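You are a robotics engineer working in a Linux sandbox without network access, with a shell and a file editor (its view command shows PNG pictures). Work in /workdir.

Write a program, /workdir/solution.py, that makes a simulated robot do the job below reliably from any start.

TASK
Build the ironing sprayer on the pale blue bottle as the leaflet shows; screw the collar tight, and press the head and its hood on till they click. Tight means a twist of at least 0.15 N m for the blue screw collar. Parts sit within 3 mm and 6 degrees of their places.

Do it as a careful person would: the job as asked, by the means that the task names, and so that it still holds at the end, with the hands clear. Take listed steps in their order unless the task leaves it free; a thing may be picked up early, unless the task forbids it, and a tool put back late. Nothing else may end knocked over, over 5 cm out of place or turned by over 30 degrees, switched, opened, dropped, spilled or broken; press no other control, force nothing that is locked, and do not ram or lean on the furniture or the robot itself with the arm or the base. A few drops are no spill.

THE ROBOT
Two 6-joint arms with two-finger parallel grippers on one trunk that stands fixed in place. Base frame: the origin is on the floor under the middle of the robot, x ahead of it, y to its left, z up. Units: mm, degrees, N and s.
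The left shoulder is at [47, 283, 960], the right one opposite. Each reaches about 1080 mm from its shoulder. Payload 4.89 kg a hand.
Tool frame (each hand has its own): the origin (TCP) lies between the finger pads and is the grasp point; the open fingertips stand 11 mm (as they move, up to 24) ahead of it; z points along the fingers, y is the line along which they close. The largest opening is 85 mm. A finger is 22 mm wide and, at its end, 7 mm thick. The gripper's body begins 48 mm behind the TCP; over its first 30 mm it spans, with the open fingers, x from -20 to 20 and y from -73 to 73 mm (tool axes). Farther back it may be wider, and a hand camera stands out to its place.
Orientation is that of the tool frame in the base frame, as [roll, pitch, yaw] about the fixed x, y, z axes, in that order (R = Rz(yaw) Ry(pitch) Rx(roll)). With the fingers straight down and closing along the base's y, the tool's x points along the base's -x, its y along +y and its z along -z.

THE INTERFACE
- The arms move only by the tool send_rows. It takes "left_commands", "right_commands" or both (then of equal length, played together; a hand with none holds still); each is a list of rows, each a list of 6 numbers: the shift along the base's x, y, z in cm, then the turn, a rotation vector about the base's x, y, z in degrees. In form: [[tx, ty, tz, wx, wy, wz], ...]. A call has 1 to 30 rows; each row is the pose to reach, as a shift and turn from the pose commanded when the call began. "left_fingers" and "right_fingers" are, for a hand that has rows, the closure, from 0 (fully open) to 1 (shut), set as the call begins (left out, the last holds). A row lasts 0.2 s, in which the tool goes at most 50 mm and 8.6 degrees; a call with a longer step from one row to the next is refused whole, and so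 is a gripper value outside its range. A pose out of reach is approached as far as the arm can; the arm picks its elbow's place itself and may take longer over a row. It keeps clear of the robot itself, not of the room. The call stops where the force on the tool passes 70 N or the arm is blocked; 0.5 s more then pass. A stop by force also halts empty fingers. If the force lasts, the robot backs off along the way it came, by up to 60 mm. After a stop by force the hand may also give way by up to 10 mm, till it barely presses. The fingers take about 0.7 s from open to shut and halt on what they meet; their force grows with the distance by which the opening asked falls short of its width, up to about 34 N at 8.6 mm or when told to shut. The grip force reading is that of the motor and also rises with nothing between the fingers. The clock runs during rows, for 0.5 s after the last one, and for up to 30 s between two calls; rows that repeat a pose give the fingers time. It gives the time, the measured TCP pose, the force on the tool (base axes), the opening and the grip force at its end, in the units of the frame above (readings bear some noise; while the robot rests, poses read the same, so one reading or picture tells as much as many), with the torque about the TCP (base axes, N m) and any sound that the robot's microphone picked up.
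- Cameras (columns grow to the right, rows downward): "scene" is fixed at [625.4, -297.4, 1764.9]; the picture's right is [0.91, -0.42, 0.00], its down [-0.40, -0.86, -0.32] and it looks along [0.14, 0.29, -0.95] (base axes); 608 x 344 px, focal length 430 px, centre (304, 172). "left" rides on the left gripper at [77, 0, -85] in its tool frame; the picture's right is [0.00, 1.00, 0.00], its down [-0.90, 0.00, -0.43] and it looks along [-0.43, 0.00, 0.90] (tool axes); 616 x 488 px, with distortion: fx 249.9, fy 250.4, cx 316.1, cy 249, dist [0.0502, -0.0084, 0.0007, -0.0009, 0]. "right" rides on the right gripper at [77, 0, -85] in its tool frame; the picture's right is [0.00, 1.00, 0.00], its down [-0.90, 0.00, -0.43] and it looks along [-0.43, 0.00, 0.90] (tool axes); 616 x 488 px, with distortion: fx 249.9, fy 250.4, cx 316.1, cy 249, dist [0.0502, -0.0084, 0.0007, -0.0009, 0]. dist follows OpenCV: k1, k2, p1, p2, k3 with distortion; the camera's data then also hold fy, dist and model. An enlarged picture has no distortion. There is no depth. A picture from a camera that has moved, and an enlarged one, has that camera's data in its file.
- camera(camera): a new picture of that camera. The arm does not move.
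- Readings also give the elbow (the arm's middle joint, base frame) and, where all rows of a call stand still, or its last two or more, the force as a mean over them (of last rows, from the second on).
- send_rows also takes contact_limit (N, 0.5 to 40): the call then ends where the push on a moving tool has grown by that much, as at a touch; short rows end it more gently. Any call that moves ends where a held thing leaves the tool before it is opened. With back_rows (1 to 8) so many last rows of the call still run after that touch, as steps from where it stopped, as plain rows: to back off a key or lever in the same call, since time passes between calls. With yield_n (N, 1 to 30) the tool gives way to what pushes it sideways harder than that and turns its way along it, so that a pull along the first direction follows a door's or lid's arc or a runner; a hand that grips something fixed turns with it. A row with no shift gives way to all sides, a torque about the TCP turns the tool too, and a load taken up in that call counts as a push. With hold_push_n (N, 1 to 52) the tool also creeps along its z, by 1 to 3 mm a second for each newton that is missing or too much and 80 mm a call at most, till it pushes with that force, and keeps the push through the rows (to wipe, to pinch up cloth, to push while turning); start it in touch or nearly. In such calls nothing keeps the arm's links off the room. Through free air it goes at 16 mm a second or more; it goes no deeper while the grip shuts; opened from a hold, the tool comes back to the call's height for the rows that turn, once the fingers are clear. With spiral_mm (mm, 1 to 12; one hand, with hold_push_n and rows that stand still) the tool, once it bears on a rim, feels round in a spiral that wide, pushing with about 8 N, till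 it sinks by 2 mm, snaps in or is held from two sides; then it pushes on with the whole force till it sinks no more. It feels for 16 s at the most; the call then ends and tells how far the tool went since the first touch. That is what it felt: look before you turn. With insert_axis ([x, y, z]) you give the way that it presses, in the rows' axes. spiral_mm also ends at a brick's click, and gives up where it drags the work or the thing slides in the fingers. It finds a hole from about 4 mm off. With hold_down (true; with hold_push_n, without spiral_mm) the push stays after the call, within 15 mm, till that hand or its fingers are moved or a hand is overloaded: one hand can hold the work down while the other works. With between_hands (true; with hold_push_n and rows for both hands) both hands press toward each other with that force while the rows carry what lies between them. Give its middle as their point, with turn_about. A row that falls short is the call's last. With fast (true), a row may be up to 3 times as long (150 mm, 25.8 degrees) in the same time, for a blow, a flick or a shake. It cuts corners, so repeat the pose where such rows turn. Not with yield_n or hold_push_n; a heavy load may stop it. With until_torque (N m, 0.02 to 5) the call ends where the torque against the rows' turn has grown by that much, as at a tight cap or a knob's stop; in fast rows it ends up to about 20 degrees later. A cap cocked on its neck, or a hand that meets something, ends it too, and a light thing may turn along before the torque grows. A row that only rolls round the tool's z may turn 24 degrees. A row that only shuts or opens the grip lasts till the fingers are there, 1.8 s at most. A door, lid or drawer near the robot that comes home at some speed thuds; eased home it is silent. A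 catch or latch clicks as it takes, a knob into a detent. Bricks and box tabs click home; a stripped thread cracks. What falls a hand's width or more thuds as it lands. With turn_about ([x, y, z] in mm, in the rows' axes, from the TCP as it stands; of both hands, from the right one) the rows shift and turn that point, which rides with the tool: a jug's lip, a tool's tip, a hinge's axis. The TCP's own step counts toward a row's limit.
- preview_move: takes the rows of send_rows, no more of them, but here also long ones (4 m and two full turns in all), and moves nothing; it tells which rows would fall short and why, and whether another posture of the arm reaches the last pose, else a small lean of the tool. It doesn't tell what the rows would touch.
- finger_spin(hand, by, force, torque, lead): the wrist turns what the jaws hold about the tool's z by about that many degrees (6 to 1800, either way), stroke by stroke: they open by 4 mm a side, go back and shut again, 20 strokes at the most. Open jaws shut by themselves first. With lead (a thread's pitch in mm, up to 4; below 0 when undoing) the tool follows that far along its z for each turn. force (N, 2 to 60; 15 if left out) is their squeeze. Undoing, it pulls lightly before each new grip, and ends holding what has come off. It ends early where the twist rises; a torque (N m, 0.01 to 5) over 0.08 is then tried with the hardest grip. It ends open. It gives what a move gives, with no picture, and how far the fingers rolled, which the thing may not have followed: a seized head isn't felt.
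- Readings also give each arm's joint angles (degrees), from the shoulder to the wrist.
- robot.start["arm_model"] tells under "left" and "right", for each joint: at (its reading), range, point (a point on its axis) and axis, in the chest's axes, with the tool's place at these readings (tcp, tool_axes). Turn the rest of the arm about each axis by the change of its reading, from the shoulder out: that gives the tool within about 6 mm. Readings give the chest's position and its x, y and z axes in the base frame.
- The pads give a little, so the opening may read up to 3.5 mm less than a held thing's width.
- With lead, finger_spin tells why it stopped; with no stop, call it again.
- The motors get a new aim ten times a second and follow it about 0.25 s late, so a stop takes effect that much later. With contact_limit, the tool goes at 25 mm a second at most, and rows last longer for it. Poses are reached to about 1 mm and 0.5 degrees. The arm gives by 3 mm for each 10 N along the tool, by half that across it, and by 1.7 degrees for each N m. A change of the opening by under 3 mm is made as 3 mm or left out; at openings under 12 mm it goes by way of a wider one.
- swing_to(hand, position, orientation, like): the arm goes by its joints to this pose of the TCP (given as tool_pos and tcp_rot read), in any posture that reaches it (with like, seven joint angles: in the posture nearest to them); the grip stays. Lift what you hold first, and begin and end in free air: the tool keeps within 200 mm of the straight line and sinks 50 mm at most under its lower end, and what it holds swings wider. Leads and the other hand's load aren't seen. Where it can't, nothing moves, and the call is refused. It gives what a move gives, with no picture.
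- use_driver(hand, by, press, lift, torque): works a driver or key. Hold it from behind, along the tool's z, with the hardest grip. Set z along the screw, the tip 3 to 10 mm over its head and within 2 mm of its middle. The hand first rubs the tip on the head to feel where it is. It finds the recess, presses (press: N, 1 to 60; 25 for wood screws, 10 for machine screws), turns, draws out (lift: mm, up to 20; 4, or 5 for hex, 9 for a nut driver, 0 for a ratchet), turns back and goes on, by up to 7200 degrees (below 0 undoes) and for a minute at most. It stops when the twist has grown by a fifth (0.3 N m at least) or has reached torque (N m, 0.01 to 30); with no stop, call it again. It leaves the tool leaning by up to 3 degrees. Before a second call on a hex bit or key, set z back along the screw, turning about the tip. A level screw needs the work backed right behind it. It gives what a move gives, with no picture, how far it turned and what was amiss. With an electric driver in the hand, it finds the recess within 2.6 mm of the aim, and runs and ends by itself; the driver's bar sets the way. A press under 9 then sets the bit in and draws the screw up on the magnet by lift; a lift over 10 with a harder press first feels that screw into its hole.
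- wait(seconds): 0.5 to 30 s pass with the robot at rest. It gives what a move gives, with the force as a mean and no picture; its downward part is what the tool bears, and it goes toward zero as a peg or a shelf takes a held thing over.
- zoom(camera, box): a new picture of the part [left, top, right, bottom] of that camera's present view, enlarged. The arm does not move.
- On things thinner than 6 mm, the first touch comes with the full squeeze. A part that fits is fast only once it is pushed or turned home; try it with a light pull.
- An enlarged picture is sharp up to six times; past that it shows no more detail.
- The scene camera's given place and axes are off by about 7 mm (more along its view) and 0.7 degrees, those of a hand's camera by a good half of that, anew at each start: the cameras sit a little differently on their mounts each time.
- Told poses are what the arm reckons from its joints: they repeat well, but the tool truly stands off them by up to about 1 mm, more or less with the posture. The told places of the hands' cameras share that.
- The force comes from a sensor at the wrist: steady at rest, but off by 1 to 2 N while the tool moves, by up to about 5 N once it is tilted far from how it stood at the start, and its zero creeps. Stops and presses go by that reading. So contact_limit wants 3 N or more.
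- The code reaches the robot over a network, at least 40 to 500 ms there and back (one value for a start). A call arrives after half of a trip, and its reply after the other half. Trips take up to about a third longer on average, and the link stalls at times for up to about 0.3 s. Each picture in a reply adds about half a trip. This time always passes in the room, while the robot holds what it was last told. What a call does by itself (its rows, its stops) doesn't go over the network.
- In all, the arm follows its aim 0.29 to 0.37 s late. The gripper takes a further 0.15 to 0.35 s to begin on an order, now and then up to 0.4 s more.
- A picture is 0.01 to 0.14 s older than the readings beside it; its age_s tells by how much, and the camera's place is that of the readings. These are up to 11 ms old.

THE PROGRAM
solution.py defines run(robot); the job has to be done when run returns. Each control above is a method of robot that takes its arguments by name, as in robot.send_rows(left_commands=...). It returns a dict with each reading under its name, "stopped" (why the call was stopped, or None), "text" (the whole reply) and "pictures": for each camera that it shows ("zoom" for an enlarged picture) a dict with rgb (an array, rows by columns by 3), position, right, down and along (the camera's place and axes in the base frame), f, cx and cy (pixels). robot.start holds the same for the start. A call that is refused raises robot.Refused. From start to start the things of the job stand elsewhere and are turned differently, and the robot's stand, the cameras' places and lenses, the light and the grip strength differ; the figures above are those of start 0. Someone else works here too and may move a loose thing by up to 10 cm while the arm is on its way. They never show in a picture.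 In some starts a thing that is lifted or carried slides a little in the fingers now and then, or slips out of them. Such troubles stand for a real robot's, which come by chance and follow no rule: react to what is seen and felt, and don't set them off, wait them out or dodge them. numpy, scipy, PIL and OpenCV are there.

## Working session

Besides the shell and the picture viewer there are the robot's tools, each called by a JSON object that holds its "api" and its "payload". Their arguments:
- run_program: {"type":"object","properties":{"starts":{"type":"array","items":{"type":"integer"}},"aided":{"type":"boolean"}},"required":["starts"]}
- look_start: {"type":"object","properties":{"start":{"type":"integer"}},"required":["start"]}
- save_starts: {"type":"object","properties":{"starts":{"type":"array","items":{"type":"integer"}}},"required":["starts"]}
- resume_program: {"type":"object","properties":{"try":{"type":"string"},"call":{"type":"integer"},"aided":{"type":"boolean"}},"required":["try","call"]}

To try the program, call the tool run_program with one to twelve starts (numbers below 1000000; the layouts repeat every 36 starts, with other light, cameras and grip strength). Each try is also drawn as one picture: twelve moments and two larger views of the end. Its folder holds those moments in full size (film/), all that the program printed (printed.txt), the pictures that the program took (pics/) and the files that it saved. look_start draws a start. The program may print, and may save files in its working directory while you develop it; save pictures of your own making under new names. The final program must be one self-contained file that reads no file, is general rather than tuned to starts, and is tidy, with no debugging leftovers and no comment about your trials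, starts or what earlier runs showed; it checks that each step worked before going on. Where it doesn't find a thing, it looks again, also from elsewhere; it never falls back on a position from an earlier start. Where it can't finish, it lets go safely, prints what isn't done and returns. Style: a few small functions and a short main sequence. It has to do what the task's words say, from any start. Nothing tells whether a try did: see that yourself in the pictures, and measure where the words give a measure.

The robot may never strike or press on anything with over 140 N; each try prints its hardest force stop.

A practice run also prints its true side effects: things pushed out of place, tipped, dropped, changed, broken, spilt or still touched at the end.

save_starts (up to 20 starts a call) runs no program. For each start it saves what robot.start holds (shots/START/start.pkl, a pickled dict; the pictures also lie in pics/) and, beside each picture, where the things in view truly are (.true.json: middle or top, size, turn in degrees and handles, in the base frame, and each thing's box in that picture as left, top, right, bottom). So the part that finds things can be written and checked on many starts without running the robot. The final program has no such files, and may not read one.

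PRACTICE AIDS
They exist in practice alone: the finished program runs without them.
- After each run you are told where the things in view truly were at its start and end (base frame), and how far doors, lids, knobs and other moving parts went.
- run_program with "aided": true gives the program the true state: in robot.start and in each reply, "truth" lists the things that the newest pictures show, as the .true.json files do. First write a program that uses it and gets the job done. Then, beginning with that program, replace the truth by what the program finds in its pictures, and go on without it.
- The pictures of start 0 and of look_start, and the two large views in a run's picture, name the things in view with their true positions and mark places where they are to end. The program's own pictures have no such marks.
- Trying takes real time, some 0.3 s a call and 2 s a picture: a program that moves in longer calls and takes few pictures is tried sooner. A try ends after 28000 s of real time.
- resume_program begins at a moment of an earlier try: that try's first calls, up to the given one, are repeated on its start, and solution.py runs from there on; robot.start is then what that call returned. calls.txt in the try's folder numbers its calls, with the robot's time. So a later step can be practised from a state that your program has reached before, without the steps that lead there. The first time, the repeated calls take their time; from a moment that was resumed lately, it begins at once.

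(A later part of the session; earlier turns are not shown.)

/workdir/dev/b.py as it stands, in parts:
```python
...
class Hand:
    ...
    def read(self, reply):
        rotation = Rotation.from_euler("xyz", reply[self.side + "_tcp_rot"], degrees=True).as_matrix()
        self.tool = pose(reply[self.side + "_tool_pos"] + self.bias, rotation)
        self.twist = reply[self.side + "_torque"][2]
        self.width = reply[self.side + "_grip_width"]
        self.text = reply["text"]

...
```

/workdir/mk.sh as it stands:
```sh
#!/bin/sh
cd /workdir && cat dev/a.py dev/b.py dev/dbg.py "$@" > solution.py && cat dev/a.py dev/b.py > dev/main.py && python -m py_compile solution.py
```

```bash
cd /workdir; cat dev/dbg.py; cat dev/u2.py; cat lay.py; cat dev/mont.py; ps aux | grep python | head
```

```text
# ======== DEV ========
import pickle, os, time, sys, traceback
from PIL import Image
np.set_printoptions(precision=2, suppress=True, linewidth=200)
LOG=open('log.txt','w',buffering=1)
def log(*a): print(*a,file=LOG)
_fit=fit; _n=[0]; CALLS=[0]; TRUTH={}; T0=time.time()
def shape_name(s): return next((k for k,v in globals().items() if v is s and k.isupper()),'grp')
def overlay(shape,view,place,screens=()):
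    im=np.ascontiguousarray((255*(view.rgb/255.)**.8).astype('u1'))
    _,px,_=view.outline(shape,place,screens)
    for p in px: cv2.circle(im,(int(round(p[0]*8)),int(round(p[1]*8))),8,(255,0,255),-1,cv2.LINE_AA,3)
    return im
def fit(shape,views,place,give,reach=0.0,screens=(),axes=np.eye(3)):
    out,score=_fit(shape,views,place,give,reach,screens,axes)
    by=sys._getframe(1).f_code.co_name
    if by=='fit_loose': by=sys._getframe(2).f_code.co_name
    if by=='inspect' and not sys._getframe(2).f_locals.get('shown'): return out,score
    if by=='calibrate' or (by=='<listcomp>' and shape is NECK): return out,score
    _n[0]+=1; name=f'f{_n[0]:03d}_{shape_name(shape)}'
    im=np.hstack([overlay(shape,v,out,screens) for v in views]); cv2.putText(im,f'{name} {score:.2f} {by}',(5,20),0,.7,(255,255,0),2)
    Image.fromarray(im).save(f'{name}.jpg',quality=85)
    if by=='measure_held': log(f'  {name} {by} c{CALLS[0]}: d={(inv(place)@out)[:3,3]} r={turn_vector((inv(place)@out)[:3,:3])} s={score:.2f}')
    else: log(f'  {name} {by} c{CALLS[0]}: {out[:3,3]} d={out[:3,3]-place[:3,3]} up={np.degrees(out[:2,2])} yaw={heading(out[:3,0]):.1f} s={score:.2f}')
    return out,score
class Spy:
    def __init__(s,robot): s._r=robot; s.start=robot.start; s.Refused=robot.Refused
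    def __getattr__(s,k):
        f=getattr(s._r,k)
        def g(**kw):
            CALLS[0]+=1; r=f(**kw)
            if r.get('truth'):
                for t in (r['truth']['things'] if isinstance(r['truth'],dict) else r['truth']): TRUTH[t['name']]=(CALLS[0],t)
            extra=[l for l in r['text'].split('\n') if l and not l.startswith(('t:','left_','right_','chest','left joints','right joints')) and k not in('zoom','camera')]
            if extra: log(f'  [{CALLS[0]} {k} t={r.get("t")}]',' | '.join(extra).replace('the force on the tool changed by as much as was asked; the commanded pose now lies on the row\'s line, as far along as the tool got','contact')[:300])
            if k=='send_rows':
                side='left' if 'left_commands' in kw else 'right'
                TRACE.write(f"{CALLS[0]} {sys._getframe(2).f_code.co_name}<{sys._getframe(3).f_code.co_name} {side} n={len(kw[side+'_commands'])} {r[side+'_tool_pos']} {r[side+'_tcp_rot']} F={r[side+'_force']} T={r[side+'_torque']} w={r[side+'_grip_width']} g={r[side+'_grasp_force']}\n")
            return r
        return g
TRACE=open('trace.txt','w',buffering=1)
def tr(*names):
    for n,(c,t) in TRUTH.items():
        if c>=CALLS[0]-2 and any(k in n for k in names): log('   T',n,t['centre'],t['yaw'],t['tilt'],t['foot_top_z'])
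def logged(name,after=None):
    f=globals()[name]
    def g(*a,**k):
        if after is None: log(f'== {name}',*[x.name for x in a if isinstance(x,Part)],f'c{CALLS[0]} {time.time()-T0:.0f}s')
        try: r=f(*a,**k)
        except Trouble as e: log(f'!! {name} c{CALLS[0]}: {e}'); raise
        if after: after(r,*a)
        return r
    g.__name__=name; globals()[name]=g
for n in ('lower_in','screw_collar','press_head','slide_on','press_hood','square_up','reposition','stand_back'): logged(n)
def _cal(r,h,rim): log('  cal',h.side,r[:3,3],(inv(CAMERA)@h.mount)[:3,3],turn_vector((inv(CAMERA)@h.mount)[:3,:3]))
logged('calibrate',_cal)
_take=take; _inspect=inspect
def take(b,p,h,g,place):
    log('  take',p.name,h.side,[k for k,x in enumerate(p.grips) if x is g],f'w={g.width:.1f} yaw={h.yaw(place@g.tool):.0f} lean={tilt(place@g.tool@tipped(180)):.0f} room={b.ground(p).room(place@g.tool,gripper_points(g.width))}')
    return _take(b,p,h,g,place)
def inspect(hand,part,places):
    middle, views = apply(places[0], part.middle), []
    look=hand.look
    hand.look=lambda *a: (views.append(look(*a)),views[-1])[1]
    try: place,score=_inspect(hand,part,places)
    finally: del hand.look
    log(f'  inspect {part.name} n={len(places)} {place[:3,3]} up={place[2,:3]} yaw={heading(place[:3,1])-90:.0f} s={score:.2f}'); tr(part.name)
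    _n[0]+=1; Image.fromarray(np.hstack([overlay(part.shape,v,place) for v in views])).save(f'f{_n[0]:03d}_inspect.jpg',quality=85)
    return place,score
logged('working_heading',lambda r,*a: log('  heading',r))
logged('offset_on_head',lambda r,*a: log('  offset',r))
logged('head_part_seated',lambda r,b,h,p: (log('  seated',r,(inv(b.places[head]@p.seat)@b.places[p])[:3,3]),tr('spray head',p.name)))
logged('head_seated',lambda r,b,h,p: (log('  seated',r),tr('head','trigger','nozzle','bottle')))
logged('round_part_seated',lambda r,b,h,p: r or (log('  NOT seated'),tr(p.name)))
_patches=patches; _s=[0]
def patches(view,board):
    found=list(_patches(view,board)); _s[0]+=1
    pickle.dump((dict(rgb=cv2.imencode('.png',view.rgb)[1],f=view.focal,c=view.centre,camera=view.camera,tool=view.tool),board),open(f'survey{_s[0]:02d}.pkl','wb'))
    Image.fromarray(view.rgb).save(f'survey{_s[0]:02d}.jpg',quality=85)
    return found
logged('survey',lambda r,b,h,*a: log('  survey',_s[0],h.side,f'c{CALLS[0]}',' '.join(f'{p.name}:{k[0][0]:.2f}x{len(k)}'+('' if p.stand is not None and abs(k[0][1]-b.board@p.stand).max()<.01 else str((inv(b.board)@k[0][1])[:2,3].round().astype(int).tolist())) for p,k in r.items())))
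_run=run
def run(robot):
    try: _run(Spy(robot))
    except Exception: log(traceback.format_exc()); print(traceback.format_exc()[-600:])
    log(f'end c{CALLS[0]} {time.time()-T0:.0f}s')
def dump_state(b):
    st=dict(board=b.board.tolist(),mounted=[p.name for p in b.mounted],places={p.name:q.tolist() for p,q in b.places.items()},hands=[dict(mount=h.mount.tolist(),bias=h.bias.tolist(),elbow=float(min(h.elbow_room,9999)),hue=np.asarray(getattr(h,'mat_colour',0)).tolist()) for h in b.hands])
    open(f'state{CALLS[0]+OFFSET[0]:04d}.txt','w').write(repr(st))
OFFSET=[0]
def restore(robot,st):
    b=Bench(robot); by={p.name:p for p in PARTS}
    b.board=np.array(st['board']); b.mounted=[by[n] for n in st['mounted']]; b.places={by[n]:np.array(q) for n,q in st['places'].items()}
    for h,d in zip(b.hands,st['hands']):
        h.mount=np.array(d['mount']); h.bias=np.array(d['bias']); h.elbow_room=d['elbow']; h.mat_colour=np.array(d['hue']); h.read(robot.start); h.aim=h.tool
    return b
def dumping(name):
    f=globals()[name]
    def g(b,*a,**k):
        dump_state(b); return f(b,*a,**k)
    g.__name__=name; globals()[name]=g
for n in ('lower_in','screw_collar','press_head','slide_on','press_hood','square_up'): dumping(n)
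STEPS=[(globals()[s.__name__],p) for s,p in STEPS]
import sys; sys.path.insert(0,'dev'); sys.path.insert(0,'.')
from u1 import *
class Fake: start=pickle.load(open('shots/0/start.pkl','rb'))
def make(s):
    T=truth(s); b=Bench(Fake)
    B=np.array(T['yellow guide bush']['centre'])+[120,110,0] if 'yellow guide bush' in T else np.array(T['white spray head']['centre'])+[120,259,0]
    b.board=pose([B[0],B[1],762]); b.left.elbow_room=B[1]+490
    for p in PARTS:
        if p in (barrel,spring,piston,collar,hood):
            t=T[NAMES[p.name]]; b.places[p]=pose([*t['centre'][:2],762],spin(0 if p.round else t['yaw']+180))
        else: b.places[p]=b.board@p.stand
    for h in b.hands: h.travel=h.glide=h.open_to=h.move=lambda *a,**k:None
    return b
OUT=[]
def fake_take(b,p,h,g,place):
    k=[k for k,x in enumerate(p.grips) if x is g]
    OUT.append(f'{h.side[0].upper()}{k[0] if k else "p"}w{g.width:.0f}l{tilt(place@g.tool@tipped(180)):.0f}r{b.ground(p).room(place@g.tool,gripper_points(g.width))}')
    if k: raise StopIteration
main.take=fake_take; main.find=lambda *a:None
def plan(b,p):
    OUT.clear(); step=[s for s,q in STEPS if q is p][0]
    try: step(b,p)
    except StopIteration: pass
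    except Trouble as e: OUT.append('FAIL')
    return '>'.join(OUT)
def mount(b,p):
    b.mounted.append(p); b.places[p]=b.rim@p.seat if p in PARTS[:8] else head_pose(b,working_heading(b))@(p.seat if p is not head else pose())
if __name__=='__main__':
  if sys.argv[1]=='fall':
    rng=np.random.default_rng(1)
    for s in map(int,sys.argv[2:]):
        b=make(s)
        for p in PARTS:
            home=b.places[p]; out=f'{s} {p.name}:'; t=time.time()
            for i,rest in enumerate(p.rests):
              for rep in range(2):
                for _ in range(100):
                    q=pose([*(home[:2,3]+rng.normal(0,25,2)),762],spin(rng.uniform(0,360)))@rest
                    b.places[p]=q
                    if b.ground(p).room(raised(q,3),p.cloud)>=3: break
                out+=f' [{i}]'+plan(b,p)
            print(out,f'{time.time()-t:.0f}s',flush=True); mount(b,p)
  else:
    for s in map(int,sys.argv[1:]):
        b=make(s); out=f'{s:2d}'
        for p in PARTS:
            r=plan(b,p); out+=f' {p.name[:3]}:{r}' if '>' in r or r[1]!='0' or r[-1]!='8' else ''; mount(b,p)
        print(out,flush=True)
import json,pickle
import numpy as np
def truth(s):
    d={}
    for c in ['scene','left','right']:
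        for t in json.load(open(f'shots/{s}/pics/000_{c}.true.json'))['things']:
            d[t['name']]=t
    return d
if __name__=='__main__':
  names=set()
  for s in range(36): names|=set(truth(s))
  print(names)
  for s in range(36):
    d=truth(s)
    b=np.array(d['yellow guide bush']['centre'])+[120,110,0] if 'yellow guide bush' in d else np.array(d['white spray head']['centre'])+[120,259,0]
    out=f'{s:2d} B={b[:2]} z={d["blue screw collar"]["foot_top_z"][0]} '
    for n in ['white pump barrel','steel return spring','green pump piston','blue screw collar','blue head hood']:
        if n in d:
            c=np.array(d[n]['centre'])-b
            out+=f'{n.split()[-1][:4]}({c[0]:4.0f},{c[1]:4.0f},{d[n]["yaw"]:4.0f}) '
        else: out+=' '*21
    for n,o in {'black neck seal':(-120,110),'long dip tube':(-120,240),'steel valve ball':(-15,120),'blue trigger':(-10,-119),'red spray nozzle':(-10,-205),'white spray head':(-120,-259),'pale blue sprayer bottle':(0,0)}.items():
        if n in d:
            c=np.array(d[n]['centre'])-b
            if abs(c[:2]-o).max()>0.5 or d[n]['yaw']!=-90: out+=f' !{n}{c[:2]}{d[n]["yaw"]}'
    print(out)
import sys
from PIL import Image
def mont(files,out,cols,scale=1.0,rot=0):
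    ims=[Image.open(f).convert('RGB').rotate(rot) for f in files]
    ims=[i.resize((int(i.width*scale),int(i.height*scale)),Image.LANCZOS) for i in ims]
    w=max(i.width for i in ims);h=max(i.height for i in ims)
    W=Image.new('RGB',(w*cols,h*((len(ims)+cols-1)//cols)))
    for k,i in enumerate(ims): W.paste(i,(w*(k%cols),h*(k//cols)))
    W.save(out)
if __name__=='__main__':
    mont(sys.argv[5:],sys.argv[1],int(sys.argv[2]),float(sys.argv[3]),int(sys.argv[4]))
agent     4768  0.0  0.0   4320  2680 ?        S    14:58   0:00 grep python
```

```bash
cd /workdir; ./mk.sh; sed -n 1,15p dev/u1.py; timeout 120 python -X faulthandler -c "
import faulthandler,sys; faulthandler.dump_traceback_later(100)
sys.argv=['u2','0','8']
exec(open('dev/u2.py').read())
"
```

```text
import sys; sys.path.insert(0,'dev'); sys.path.insert(0,'.')
from main import *
import main, pickle, glob, time
from lay import truth
np.set_printoptions(precision=1,suppress=True,linewidth=170)
NAMES={'seal':'black neck seal','barrel':'white pump barrel','dip tube':'long dip tube','ball':'steel valve ball','spring':'steel return spring','piston':'green pump piston','bush':'yellow guide bush','collar':'blue screw collar','head':'white spray head','trigger':'blue trigger','nozzle':'red spray nozzle','hood':'blue head hood'}
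def load(f):
    d,board=pickle.load(open(f,'rb'))
    return View(dict(rgb=cv2.imdecode(d['rgb'],1),f=d['f'],cx=d['c'][0]+.5,cy=d['c'][1]+.5),d['tool'],d['camera'],[]),board
if __name__=='__main__':
  res={p.name:[[],[]] for p in PARTS}
  for d in sorted(glob.glob('runs/028_start*')):
    s=int(d.split('start')[1]); T=truth(s)
    for f in sorted(glob.glob(d+'/survey*.pkl')):
        v,board=load(f); seen=sightings(v,PARTS,board)
 0 hoo:R0w25l45r5
 8 spr:R5w13l45r5 hoo:Rpw25l0r8>R0w25l45r8
```

```bash
cd /workdir; time timeout 200 python dev/u2.py 3 12 18 24 29 33; nproc; uptime
```

```text
 3 bal:L0w9l35r3 hoo:Rpw25l0r8>R0w25l45r8
12
18 spr:Rpw12l22r8>R0w13l35r8 hoo:Rpw25l10r8>R0w25l45r8
24 bal:L0w9l35r1 hoo:Rpw41l0r8>R0w25l45r5
29 spr:Rpw12l10r5>R0w13l35r8 noz:R0w16l45r5 hoo:Rpw41l10r8>R0w25l45r8
33 sea:L0w28l35r1 spr:L4w13l35r8
2
 14:59:33 up  3:49,  0 users,  load average: 0.65, 0.44, 0.20
real	0m27.047s
user	0m26.035s
sys	0m2.957s
```

{"api": "run_program", "payload": {"starts": [0,29], "aided": true}}

```text
start 0: the program did not end by itself; ended at 0 s after 0 calls; force stops 0; side effects: none; picture: runs/031_start0/film.png
truly, at the start (base frame, mm): black neck seal middle [715.0, 110.0, 774.0], turned -90.0 degrees; white pump barrel middle [641.0, 77.0, 788.0], turned 15.0 degrees; long dip tube middle [715.0, 240.0, 802.0], turned -90.0 degrees; steel valve ball middle [820.0, 120.0, 782.0], turned -90.0 degrees; steel return spring middle [753.0, 82.0, 774.0], turned 171.0 degrees; green pump piston middle [776.0, 26.0, 785.0], turned 33.0 degrees; yellow guide bush middle [715.0, -110.0, 774.0], turned -90.0 degrees; blue trigger middle [825.0, -119.0, 806.0], turned -90.0 degrees; red spray nozzle middle [825.0, -205.0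, 784.0], turned -90.0 degrees; blue screw collar middle [797.0, -346.0, 773.0], turned 172.0 degrees; white spray head middle [715.0, -259.0, 789.0], turned -90.0 degrees; blue head hood middle [715.0, -163.0, 773.0], turned -37.0 degrees
truly, at the end (base frame, mm): black neck seal middle [715.0, 110.0, 774.0], turned -90.0 degrees; white pump barrel middle [641.0, 77.0, 788.0], turned 15.0 degrees; long dip tube middle [715.0, 240.0, 802.0], turned -90.0 degrees; steel valve ball middle [820.0, 120.0, 782.0], turned -90.0 degrees; steel return spring middle [753.0, 82.0, 774.0], turned 171.0 degrees; green pump piston middle [776.0, 26.0, 785.0], turned 33.0 degrees; yellow guide bush middle [715.0, -110.0, 774.0], turned -90.0 degrees; blue trigger middle [825.0, -119.0, 806.0], turned -90.0 degrees; red spray nozzle middle [825.0, -205.0, 784.0], turned -90.0 degrees; blue screw collar middle [797.0, -346.0, 773.0], turned 172.0 degrees; white spray head middle [715.0, -259.0, 789.0], turned -90.0 degrees; blue head hood middle [715.0, -163.0, 773.0], turned -37.0 degrees

start 29: the program ran to its end; ended at 1827 s after 772 calls; force stops 3, the hardest at 116 N; side effects: none; picture: runs/031_start29/film.png
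truly, at the start (base frame, mm): black neck seal middle [815.0, 110.0, 774.0], turned -90.0 degrees; white pump barrel middle [752.0, -138.0, 788.0], turned 77.0 degrees; long dip tube middle [815.0, 240.0, 802.0], turned -90.0 degrees; steel return spring middle [901.0, -53.0, 774.0], turned -150.0 degrees; green pump piston middle [864.0, 36.0, 785.0], turned 79.0 degrees; yellow guide bush middle [815.0, -110.0, 774.0], turned -90.0 degrees; blue trigger middle [925.0, -119.0, 806.0], turned -90.0 degrees; red spray nozzle middle [925.0, -205.0, 784.0], turned -90.0 degrees; blue screw collar middle [815.0, -180.0, 773.0], turned -90.0 degrees; white spray head middle [815.0, -259.0, 789.0], turned -90.0 degrees; blue head hood middle [881.0, -218.0, 773.0], turned 96.0 degrees
truly, at the end (base frame, mm): black neck seal middle [741.0, -277.0, 885.0], turned -56.0 degrees; white pump barrel middle [741.0, -277.0, 867.0], turned 124.0 degrees; long dip tube middle [741.0, -277.0, 813.0], turned -50.0 degrees; green pump piston middle [741.0, -277.0, 885.0], turned 55.0 degrees; yellow guide bush middle [741.0, -277.0, 892.0], turned -45.0 degrees; blue trigger middle [937.0, 60.0, 770.0], turned -157.0 degrees; red spray nozzle middle [784.0, -195.0, 770.0], turned -36.0 degrees; blue screw collar middle [741.0, -277.0, 888.0], turned -1.0 degrees; white spray head middle [749.0, -270.0, 913.0], turned -139.0 degrees; blue head hood middle [881.0, -218.0, 773.0], turned 96.0 degrees; pale blue sprayer bottle middle [741.0, -277.0, 824.0], turned -47.0 degrees
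truly, parts that move: top left built-in cupboard drawer slides from 0 (shut) to 353 (open) mm: 0 at the start, 0 to 0 on the way, 0 at the end; left built-in cupboard door turns from 0 (shut) to 108 (open) degrees: 0 at the start, 0 to 0 on the way, 0 at the end
spring: the fingers met something beside the spring
spring: the fingers met something beside the spring
nozzle: something fell
nozzle: the head is not seen
nozzle: the head is not seen
nozzle: the head is not seen
standing back: stopped in row 16 (right hand): the force on the tool passed its limit at 116 N (the readings are from after the stop); the commanded pose is now the measured one
standing back: stopped in row 10 (right hand): the force on the tool passed its limit at 83 N (the readings are from after the stop); the commanded pose is now the measured one
standing back: stopped in row 10 (right hand): the force on the tool passed its limit at 93 N (the readings are from after the stop); the commanded pose is now the measured one
nozzle: the nozzle was not found
nozzle: the nozzle was not found
Not done: slide_on (nozzle), press_hood (hood), square_up (head)
```

```bash
cd /workdir; ls runs/031_start0; cat runs/031_start0/printed.txt runs/031_start0/log.txt | head; cut -c1-220 runs/031_start29/log.txt | grep -v "^  f0.*measure_held" | head -230
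```

```text
film
film.png
pics
printed.txt
solution.py
  cal left [934.47  -0.15 886.95] [ 3.01 -1.1  -0.92] [-0.02  0.15  0.44]
  cal right [935.07  -1.48 886.56] [ 1.02  2.39 -3.8 ] [ 0.11  0.03 -0.29]
  survey 1 left c35 seal:1.25x1 dip tube:1.04x1 ball:1.15x1 spring:0.59x2[-35, -56] piston:0.90x1[-72, 35]
  survey 2 right c38 barrel:0.83x1[-184, -139] spring:0.94x1[-35, -54] piston:0.92x1[-72, 35] bush:1.35x1 collar:0.91x1[-120, -181] head:1.24x1 trigger:1.23x1 nozzle:1.42x1 hood:0.93x6[-54, -219]
== lower_in seal c38 68s
  survey 3 left c41 seal:1.24x1 dip tube:1.03x1 ball:0.90x2 spring:0.60x2[-35, -56] piston:0.91x1[-72, 35]
  take seal left [0] w=27.8 yaw=156 lean=35 room=8
  f001_SEAL take c45: [814.72 109.62 770.45] d=[ 0.16 -0.33  0.  ] up=[0. 0.] yaw=-24.1 s=1.00
  f002_grp find_axis c56: [934.62  -0.77 886.95] d=[ 0.15 -0.62  0.  ] up=[0. 0.] yaw=-0.1 s=0.80
  f004_SEAL round_part_seated c65: [934.42  -0.45 880.81] d=[-0.05 -0.3  -0.15] up=[ 0.12 -0.5 ] yaw=-0.0 s=0.89
== lower_in barrel c65 118s
  survey 4 right c69 barrel:0.83x1[-184, -139] spring:0.91x1[-35, -54] piston:0.92x1[-73, 35] bush:1.31x1 collar:0.91x1[-120, -181] head:1.26x1 trigger:1.22x1 nozzle:1.45x1 hood:0.93x6[-55, -219]
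  take barrel right [0] w=27.8 yaw=-156 lean=35 room=8
  f005_BARREL take c73: [ 751.01 -138.09  762.45] d=[1.06 1.23 0.  ] up=[0. 0.] yaw=23.9 s=1.00
  f006_grp find_axis c87: [934.47   0.03 886.95] d=[0.   0.18 0.  ] up=[0. 0.] yaw=-0.1 s=1.00
  f008_BARREL round_part_seated c98: [934.23  -1.07 841.15] d=[-0.23 -0.92  0.2 ] up=[-0.24  0.28] yaw=-0.0 s=0.70
== lower_in dip tube c98 177s
  survey 5 left c102 dip tube:1.10x1 ball:0.94x1 spring:0.60x2[-35, -56] piston:0.90x1[-72, 35]
  take dip tube left [0] w=13.1 yaw=162 lean=35 room=8
  f009_TUBE take c106: [814.71 239.33 762.45] d=[ 0.03 -0.63  0.  ] up=[0. 0.] yaw=-18.1 s=0.97
  f010_grp find_axis c119: [933.81  -1.11 886.95] d=[-0.65 -0.96  0.  ] up=[0. 0.] yaw=-0.1 s=0.92
  f012_BARREL round_part_seated c130: [933.76  -0.37 840.95] d=[-0.71 -0.22  0.  ] up=[0. 0.] yaw=-0.1 s=0.90
== lower_in ball c130 241s
  survey 6 left c134 ball:0.93x1 spring:0.60x1[-35, -56] piston:0.89x1[-72, 35]
  take ball left [0] w=8.6 yaw=156 lean=35 room=8
  f013_BALL take c138: [920.58 119.15 778.15] d=[ 1.   -0.71  0.  ] up=[0. 0.] yaw=-24.1 s=0.59
  f014_grp find_axis c153: [934.01  -0.73 886.95] d=[-0.46 -0.57  0.  ] up=[0. 0.] yaw=-0.1 s=0.88
  f016_BARREL round_part_seated c162: [933.75  -0.23 840.95] d=[-0.71 -0.08  0.  ] up=[0. 0.] yaw=-0.1 s=0.90
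== lower_in spring c162 295s
  survey 7 right c166 spring:0.90x1[-35, -54] piston:0.93x1[-72, 35] bush:1.31x1 collar:0.90x1[-120, -181] head:1.25x1 trigger:1.22x1 nozzle:1.45x1 hood:0.93x6[-55, -219]
  take spring right [5] w=12.6 yaw=-138 lean=45 room=3
  f017_SPRING take c170: [900.48 -53.19 762.45] d=[1.35 1.26 0.  ] up=[0. 0.] yaw=41.9 s=0.98
  [174 send_rows t=383.6] stopped in row 10 (right hand): contact
!! lower_in c174: the fingers met something beside the spring
== stand_back spring c174 318s
== lower_in spring c178 327s
  survey 8 right c180 spring:0.93x1[-36, -54] piston:0.92x1[-73, 35] bush:1.30x1 collar:0.91x1[-120, -181] head:1.26x1 trigger:1.21x1 nozzle:1.42x1 hood:0.93x6[-55, -219]
  take spring right [5] w=12.6 yaw=-138 lean=45 room=3
  f018_SPRING take c184: [900.31 -53.4  762.45] d=[1.51 0.92 0.  ] up=[0. 0.] yaw=41.9 s=0.99
  [188 send_rows t=419.8] stopped in row 11 (right hand): contact
!! lower_in c188: the fingers met something beside the spring
== stand_back spring c188 344s
== lower_in spring c192 352s
  survey 9 right c194 spring:0.93x3[-35, -54] piston:0.91x1[-72, 35] bush:1.35x1 collar:0.91x1[-120, -181] head:1.25x1 trigger:1.23x1 nozzle:1.48x1 hood:0.93x6[-55, -219]
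  take spring right [5] w=12.6 yaw=-138 lean=45 room=3
  f019_SPRING take c198: [900.23 -53.1  762.45] d=[1.09 1.23 0.  ] up=[0. 0.] yaw=41.9 s=0.97
  f020_grp find_axis c211: [933.86   0.11 886.95] d=[-0.61  0.27  0.  ] up=[0. 0.] yaw=-0.1 s=0.84
  f022_BARREL round_part_seated c219: [933.66  -0.06 840.95] d=[-0.81  0.09  0.  ] up=[0. 0.] yaw=-0.1 s=0.91
== lower_in piston c219 401s
  survey 10 left c223 piston:0.91x1[-72, 35]
  take piston left [0] w=7.2 yaw=150 lean=35 room=8
  f023_PISTON take c227: [863.34  35.9  762.45] d=[0.42 0.79 0.  ] up=[0. 0.] yaw=-30.1 s=0.77
  f024_grp find_axis c240: [933.68  -0.43 886.95] d=[-0.78 -0.28  0.  ] up=[0. 0.] yaw=-0.1 s=0.88
  f026_PISTON round_part_seated c249: [933.71   0.76 876.4 ] d=[-0.75  0.92 -1.06] up=[ 0.02 -0.17] yaw=-0.1 s=0.69
== lower_in bush c249 463s
  survey 11 right c253 bush:1.29x1 collar:0.90x1[-120, -182] head:1.25x1 trigger:1.19x1 nozzle:1.40x1 hood:0.93x6[-55, -219]
  take bush right [0] w=27.8 yaw=-156 lean=35 room=8
  f027_BUSH take c257: [ 813.96 -110.04  770.45] d=[-0.41  0.    0.  ] up=[0. 0.] yaw=23.9 s=0.82
  f028_grp find_axis c272: [933.75   0.91 886.95] d=[-0.72  1.07  0.  ] up=[0. 0.] yaw=-0.1 s=0.83
  f030_BUSH round_part_seated c283: [933.83   0.4  888.47] d=[-0.64  0.55  0.52] up=[0.45 1.55] yaw=-0.1 s=0.72
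== lower_in collar c283 558s
  survey 12 right c287 collar:0.91x1[-120, -181] head:1.26x1 trigger:1.22x1 nozzle:1.40x1 hood:0.93x6[-55, -219]
  take collar right [0] w=35.8 yaw=150 lean=35 room=8
  f031_COLLAR take c291: [ 813.72 -179.48  762.45] d=[-0.62  2.01  0.  ] up=[0. 0.] yaw=-30.1 s=0.58
  f032_grp find_axis c304: [933.89   0.78 886.95] d=[-0.57  0.94  0.  ] up=[0. 0.] yaw=-0.1 s=0.80
  [311 send_rows t=695.6] stopped in row 16 (right hand): contact
  f034_COLLAR round_part_seated c315: [934.49   0.27 885.85] d=[ 0.03  0.42 -1.1 ] up=[-0.53 -1.12] yaw=-0.1 s=0.70
== screw_collar collar c315 658s
  f035_COLLAR collar_height c321: [934.15   0.16 885.93] d=[-0.31  0.31 -1.02] up=[-0.21  0.17] yaw=-0.0 s=0.77
  f036_COLLAR collar_height c338: [934.43   0.43 884.88] d=[-0.04  0.58  1.2 ] up=[ 0.6  -0.01] yaw=-0.1 s=0.86
  f037_COLLAR collar_height c357: [934.39   0.45 881.89] d=[-0.08  0.6  -0.74] up=[ 0.6  -0.16] yaw=-0.0 s=0.88
  f038_COLLAR collar_height c376: [935.23   0.42 879.6 ] d=[ 0.77  0.57 -0.04] up=[ 0.73 -0.08] yaw=-0.0 s=0.73
  f039_COLLAR collar_height c395: [934.38  -0.14 877.48] d=[-0.09  0.01  0.02] up=[ 0.46 -0.06] yaw=-0.0 s=0.84
  [401 send_rows t=909.9] stopped in row 4 (right hand): the torque grew by the amount asked; the commanded pose is now the measured one
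  f040_COLLAR collar_height c402: [934.61  -0.27 877.07] d=[ 0.15 -0.12 -0.39] up=[0.11 0.38] yaw=-0.1 s=0.86
  [408 send_rows t=922.5] stopped in row 8 (right hand): the torque grew by the amount asked; the commanded pose is now the measured one
  [409 send_rows t=924.3] stopped in row 5 (right hand): contact
  f041_COLLAR collar_height c413: [934.38   0.5  876.9 ] d=[-0.08  0.66 -0.16] up=[-0.51 -0.19] yaw=-0.1 s=0.86
== press_head head c413 1062s
  survey 13 right c416 head:1.27x1 trigger:1.19x1 nozzle:1.45x1 hood:0.94x6[-55, -219]
  take head right [0] w=18.0 yaw=-90 lean=45 room=8
  f042_HEAD take c419: [ 814.46 -270.49  776.45] d=[ 0.23 -1.44  0.  ] up=[0. 0.] yaw=90.2 s=0.94
  heading 73.5
  f043_grp find_axis c432: [934.13   0.21 886.95] d=[-0.34  0.36  0.  ] up=[0. 0.] yaw=-0.1 s=0.69
  [437 send_rows t=985.0] heard: snap | stopped in row 20 (right hand): contact
  f045_grp measure_head c442: [934.63  -0.01 913.11] d=[0.16 0.14 0.65] up=[-1.57 -0.19] yaw=74.1 s=0.77
  seated True
   T blue trigger [925.0, -119.0, 806.0] -90.0 0 [779.0, 834.0]
   T red spray nozzle [925.0, -205.0, 784.0] -90.0 0 [776.0, 792.0]
   T white spray head [938.0, 11.0, 927.0] -106.0 1 [913.0, 941.0]
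   T blue head hood [881.0, -218.0, 773.0] 96.0 0 [762.0, 785.0]
   T pale blue sprayer bottle [935.0, 0.0, 824.0] -91.0 0 [762.0, 887.0]
== slide_on trigger c442 1135s
  survey 14 right c445 trigger:1.20x1 nozzle:1.39x1 hood:0.93x6[-55, -219]
  take trigger right [0] w=16.0 yaw=-90 lean=45 room=8
  f046_grp take c448: [ 924.3  -123.73  825.95] d=[-0.05 -0.09  0.  ] up=[0. 0.] yaw=90.2 s=0.85
  f047_grp measure_head c462: [935.45   0.32 912.94] d=[ 0.82  0.34 -0.16] up=[-2.52 -0.08] yaw=74.5 s=0.78
  offset [-65.41  -0.81  60.35]
  f049_grp measure_head c467: [935.21   0.54 912.91] d=[-0.23  0.22 -0.03] up=[-2.08 -0.04] yaw=73.9 s=0.78
  offset [30.3  -0.18 -1.46]
  f051_grp measure_head c474: [934.55  -0.11 913.02] d=[-0.67 -0.65  0.11] up=[-2.91 -1.49] yaw=72.3 s=0.84
  offset [ 1.89 -0.37 -0.31]
  f053_grp measure_head c480: [935.37   1.27 913.09] d=[0.82 1.38 0.07] up=[-1.82  0.92] yaw=72.5 s=0.68
  f054_TRIGGER head_part_seated c480: [941.76  23.5  929.96] d=[ 0.58  1.73 -0.81] up=[-1.69  0.75] yaw=73.6 s=0.85
  seated True [ 1.83 -0.   -0.8 ]
   T blue trigger [943.0, 28.0, 911.0] -107.0 1 [883.0, 939.0]
   T white spray head [938.0, 12.0, 927.0] -108.0 1 [913.0, 941.0]
== slide_on nozzle c480 1220s
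  survey 15 right c483 nozzle:1.37x1 hood:0.93x6[-55, -218]
  take nozzle right [0] w=16.0 yaw=-90 lean=45 room=5
  f055_NOZZLE take c486: [ 924.69 -214.45  784.45] d=[0.41 0.1  0.  ] up=[0. 0.] yaw=90.0 s=0.97
  f056_grp measure_head c501: [935.45   2.89 913.18] d=[0.09 1.62 0.08] up=[-1.13  0.82] yaw=72.8 s=0.67
  offset [-66.58   0.67  32.17]
  f058_grp measure_head c506: [936.15   2.86 912.89] d=[ 0.7  -0.04 -0.28] up=[-0.97  0.63] yaw=73.2 s=0.70
  offset [20.94  0.03 -1.2 ]
  f060_grp measure_head c513: [936.4    2.47 914.38] d=[ 0.25 -0.39  1.49] up=[-2.01  0.15] yaw=73.6 s=0.42
  offset [ 0.41 -0.29 -1.06]
  [516 send_rows t=1130.9] heard: thud, thud
!! slide_on c516: something fell
== stand_back nozzle c516 1316s
== slide_on nozzle c525 1332s
  survey 16 right c527 hood:0.93x6[-55, -219]
  survey 17 left c530 nozzle:0.94x59[38, 134]
  inspect nozzle n=24 [981.78 152.13 770.55] up=[0. 0. 1.] yaw=-116 s=0.62
   T red spray nozzle [978.0, 143.0, 770.0] -115.0 90 [762.0, 778.0]
== reposition nozzle c534 1353s
  take nozzle left [] w=18.6 yaw=154 lean=22 room=8
  f063_NOZZLE take c538: [981.84 151.62 770.55] d=[ 0.06 -0.51  0.  ] up=[0. 0.] yaw=-114.6 s=0.97
  survey 18 right c557 nozzle:0.91x28[-154, -204] hood:0.93x6[-55, -219]
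  inspect nozzle n=12 [ 780.   -203.68  770.55] up=[0. 0. 1.] yaw=66 s=0.60
   T red spray nozzle [784.0, -194.0, 770.0] -108.0 90 [762.0, 778.0]
  take nozzle right [0] w=16.0 yaw=-114 lean=45 room=8
  f065_NOZZLE take c565: [ 780.07 -203.54  770.55] d=[0.07 0.14 0.  ] up=[0. 0.] yaw=71.6 s=0.99
  f066_grp measure_head c580: [935.6    3.48 912.92] d=[-0.8   1.02 -1.46] up=[-0.59  0.52] yaw=71.6 s=0.29
!! offset_on_head c580: the head is not seen
!! slide_on c580: the head is not seen
== stand_back nozzle c580 1465s
== slide_on nozzle c589 1488s
  survey 19 right c591 nozzle:0.91x34[-146, -178] hood:0.92x6[-55, -218]
  inspect nozzle n=16 [ 789.75 -176.4   770.55] up=[0. 0. 1.] yaw=-107 s=0.71
   T red spray nozzle [787.0, -185.0, 770.0] -107.0 90 [762.0, 778.0]
  take nozzle right [0] w=16.0 yaw=73 lean=45 room=8
  f068_NOZZLE take c598: [ 789.89 -174.75  770.55] d=[0.14 1.65 0.  ] up=[0. 0.] yaw=-106.8 s=0.81
  f069_grp measure_head c614: [935.8    3.9  913.24] d=[-0.6   1.44 -1.14] up=[-1.71 -0.61] yaw=71.7 s=0.32
  offset [-65.38  -1.64  33.55]
  f071_grp measure_head c619: [935.99   3.15 913.18] d=[ 0.19 -0.75 -0.07] up=[-1.53  0.27] yaw=70.5 s=0.26
!! offset_on_head c619: the head is not seen
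!! slide_on c619: the head is not seen
== stand_back nozzle c619 1545s
== slide_on nozzle c628 1568s
  survey 20 right c630 nozzle:0.89x33[-145, -179] hood:0.93x6[-55, -219]
  inspect nozzle n=19 [ 790.5  -176.98  770.55] up=[0. 0. 1.] yaw=-109 s=0.67
   T red spray nozzle [788.0, -186.0, 770.0] 72.0 90 [762.0, 778.0]
  take nozzle right [0] w=16.0 yaw=71 lean=45 room=8
  f073_NOZZLE take c637: [ 790.59 -175.44  770.55] d=[0.09 1.53 0.  ] up=[0. 0.] yaw=-108.0 s=0.96
  f074_grp measure_head c651: [935.56   3.73 912.13] d=[-0.24 -0.17 -1.11] up=[-0.36 -0.31] yaw=70.3 s=0.34
  offset [-66.17  -0.19  33.22]
  f076_grp measure_head c656: [935.51   3.14 912.09] d=[-0.06 -0.59 -0.05] up=[-0.23  0.02] yaw=70.2 s=0.32
  offset [21.25  0.07 -1.61]
  f078_grp measure_head c664: [937.03   2.44 913.19] d=[ 1.52 -0.71  1.1 ] up=[-1.01  0.65] yaw=69.4 s=0.29
!! offset_on_head c664: the head is not seen
!! slide_on c664: the head is not seen
== stand_back nozzle c664 1645s
  [667 send_rows t=1503.1] stops so far: 1, the hardest at 116 N | stopped in row 16 (right hand): the force on the tool passed its limit at 116 N (the readings are from after the stop); the commanded pose is now the mea
!! stand_back c667: stopped in row 16 (right hand): the force on the tool passed its limit at 116 N (the readings are from after the stop); the commanded pose is now the measured one
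== stand_back nozzle c667 1671s
  [668 send_rows t=1504.6] stops so far: 1, the hardest at 116 N
  [669 send_rows t=1506.4] stops so far: 1, the hardest at 116 N
  [670 send_rows t=1509.5] stops so far: 2, the hardest at 116 N | stopped in row 10 (right hand): the force on the tool passed its limit at 83 N (the readings are from after the stop); the commanded pose is now the meas
!! stand_back c670: stopped in row 10 (right hand): the force on the tool passed its limit at 83 N (the readings are from after the stop); the commanded pose is now the measured one
== stand_back nozzle c670 1691s
  [671 send_rows t=1511.0] stops so far: 2, the hardest at 116 N
  [672 send_rows t=1512.9] stops so far: 2, the hardest at 116 N
  [673 send_rows t=1515.8] stops so far: 3, the hardest at 116 N | stopped in row 10 (right hand): the force on the tool passed its limit at 93 N (the readings are from after the stop); the commanded pose is now the meas
!! stand_back c673: stopped in row 10 (right hand): the force on the tool passed its limit at 93 N (the readings are from after the stop); the commanded pose is now the measured one
== slide_on nozzle c673 1715s
  [674 send_rows t=1520.0] stops so far: 3, the hardest at 116 N
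  [675 send_rows t=1525.5] stops so far: 3, the hardest at 116 N
  survey 21 right c676 hood:0.94x16[-54, -219]
  [677 send_rows t=1530.6] stops so far: 3, the hardest at 116 N
  [678 send_rows t=1534.6] stops so far: 3, the hardest at 116 N
  survey 22 left c679 
  [680 send_rows t=1539.8] stops so far: 3, the hardest at 116 N
  [681 send_rows t=1543.7] stops so far: 3, the hardest at 116 N
  survey 23 right c682 hood:0.94x16[-55, -219]
  [683 send_rows t=1548.7] stops so far: 3, the hardest at 116 N
  [684 send_rows t=1552.7] stops so far: 3, the hardest at 116 N
  survey 24 left c685 
  [686 send_rows t=1557.8] stops so far: 3, the hardest at 116 N
  [687 send_rows t=1562.3] stops so far: 3, the hardest at 116 N
  survey 25 right c688 hood:0.92x8[-55, -220]
  [689 send_rows t=1567.8] stops so far: 3, the hardest at 116 N
  [690 send_rows t=1572.2] stops so far: 3, the hardest at 116 N
  survey 26 left c691 
  [692 send_rows t=1577.8] stops so far: 3, the hardest at 116 N
  [693 send_rows t=1581.4] stops so far: 3, the hardest at 116 N
  survey 27 right c694 hood:0.94x13[-55, -219]
  [695 send_rows t=1586.0] stops so far: 3, the hardest at 116 N
  [696 send_rows t=1589.7] stops so far: 3, the hardest at 116 N
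  survey 28 left c697 
!! slide_on c697: the nozzle was not found
== stand_back nozzle c697 1790s
  [698 send_rows t=1592.3] stops so far: 3, the hardest at 116 N
  [699 send_rows t=1594.1] stops so far: 3, the hardest at 116 N
  [700 send_rows t=1598.8] stops so far: 3, the hardest at 116 N
  [701 send_rows t=1601.5] stops so far: 3, the hardest at 116 N | stopped in row 9 (right hand): contact
  [702 send_rows t=1603.3] stops so far: 3, the hardest at 116 N
  [703 send_rows t=1605.4] stops so far: 3, the hardest at 116 N
  [704 send_rows t=1609.1] stops so far: 3, the hardest at 116 N
  [705 send_rows t=1613.5] stops so far: 3, the hardest at 116 N
== slide_on nozzle c705 1819s
  [706 send_rows t=1617.4] stops so far: 3, the hardest at 116 N
  survey 29 right c707 nozzle:0.89x24[-159, -193] hood:0.93x16[-55, -219]
  [708 send_rows t=1621.7] stops so far: 3, the hardest at 116 N
  [710 send_rows t=1627.5] stops so far: 3, the hardest at 116 N
  inspect nozzle n=16 [ 776.91 -191.54  770.55] up=[0. 0. 1.] yaw=-138 s=0.52
   T red spray nozzle [770.0, -198.0, 770.0] 42.0 90 [762.0, 778.0]
== reposition nozzle c711 1837s
  take nozzle right [] w=15.6 yaw=-138 lean=0 room=8
  [712 send_rows t=1640.0] stops so far: 3, the hardest at 116 N
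  [713 send_rows t=1645.5] stops so far: 3, the hardest at 116 N
  [714 send_rows t=1649.5] stops so far: 3, the hardest at 116 N
  f080_NOZZLE take c715: [ 777.24 -191.48  770.55] d=[0.33 0.06 0.  ] up=[0. 0.] yaw=-137.6 s=0.97
  [716 send_rows t=1652.4] stops so far: 3, the hardest at 116 N
  [717 send_rows t=1653.8] stops so far: 3, the hardest at 116 N
  [718 send_rows t=1657.1] stops so far: 3, the hardest at 116 N
  [719 send_rows t=1658.8] stops so far: 3, the hardest at 116 N
  [720 send_rows t=1660.2] stops so far: 3, the hardest at 116 N
  [721 send_rows t=1661.7] stops so far: 3, the hardest at 116 N
  [722 send_rows t=1664.2] stops so far: 3, the hardest at 116 Ncat: runs/031_start0/log.txt: No such file or directory
```

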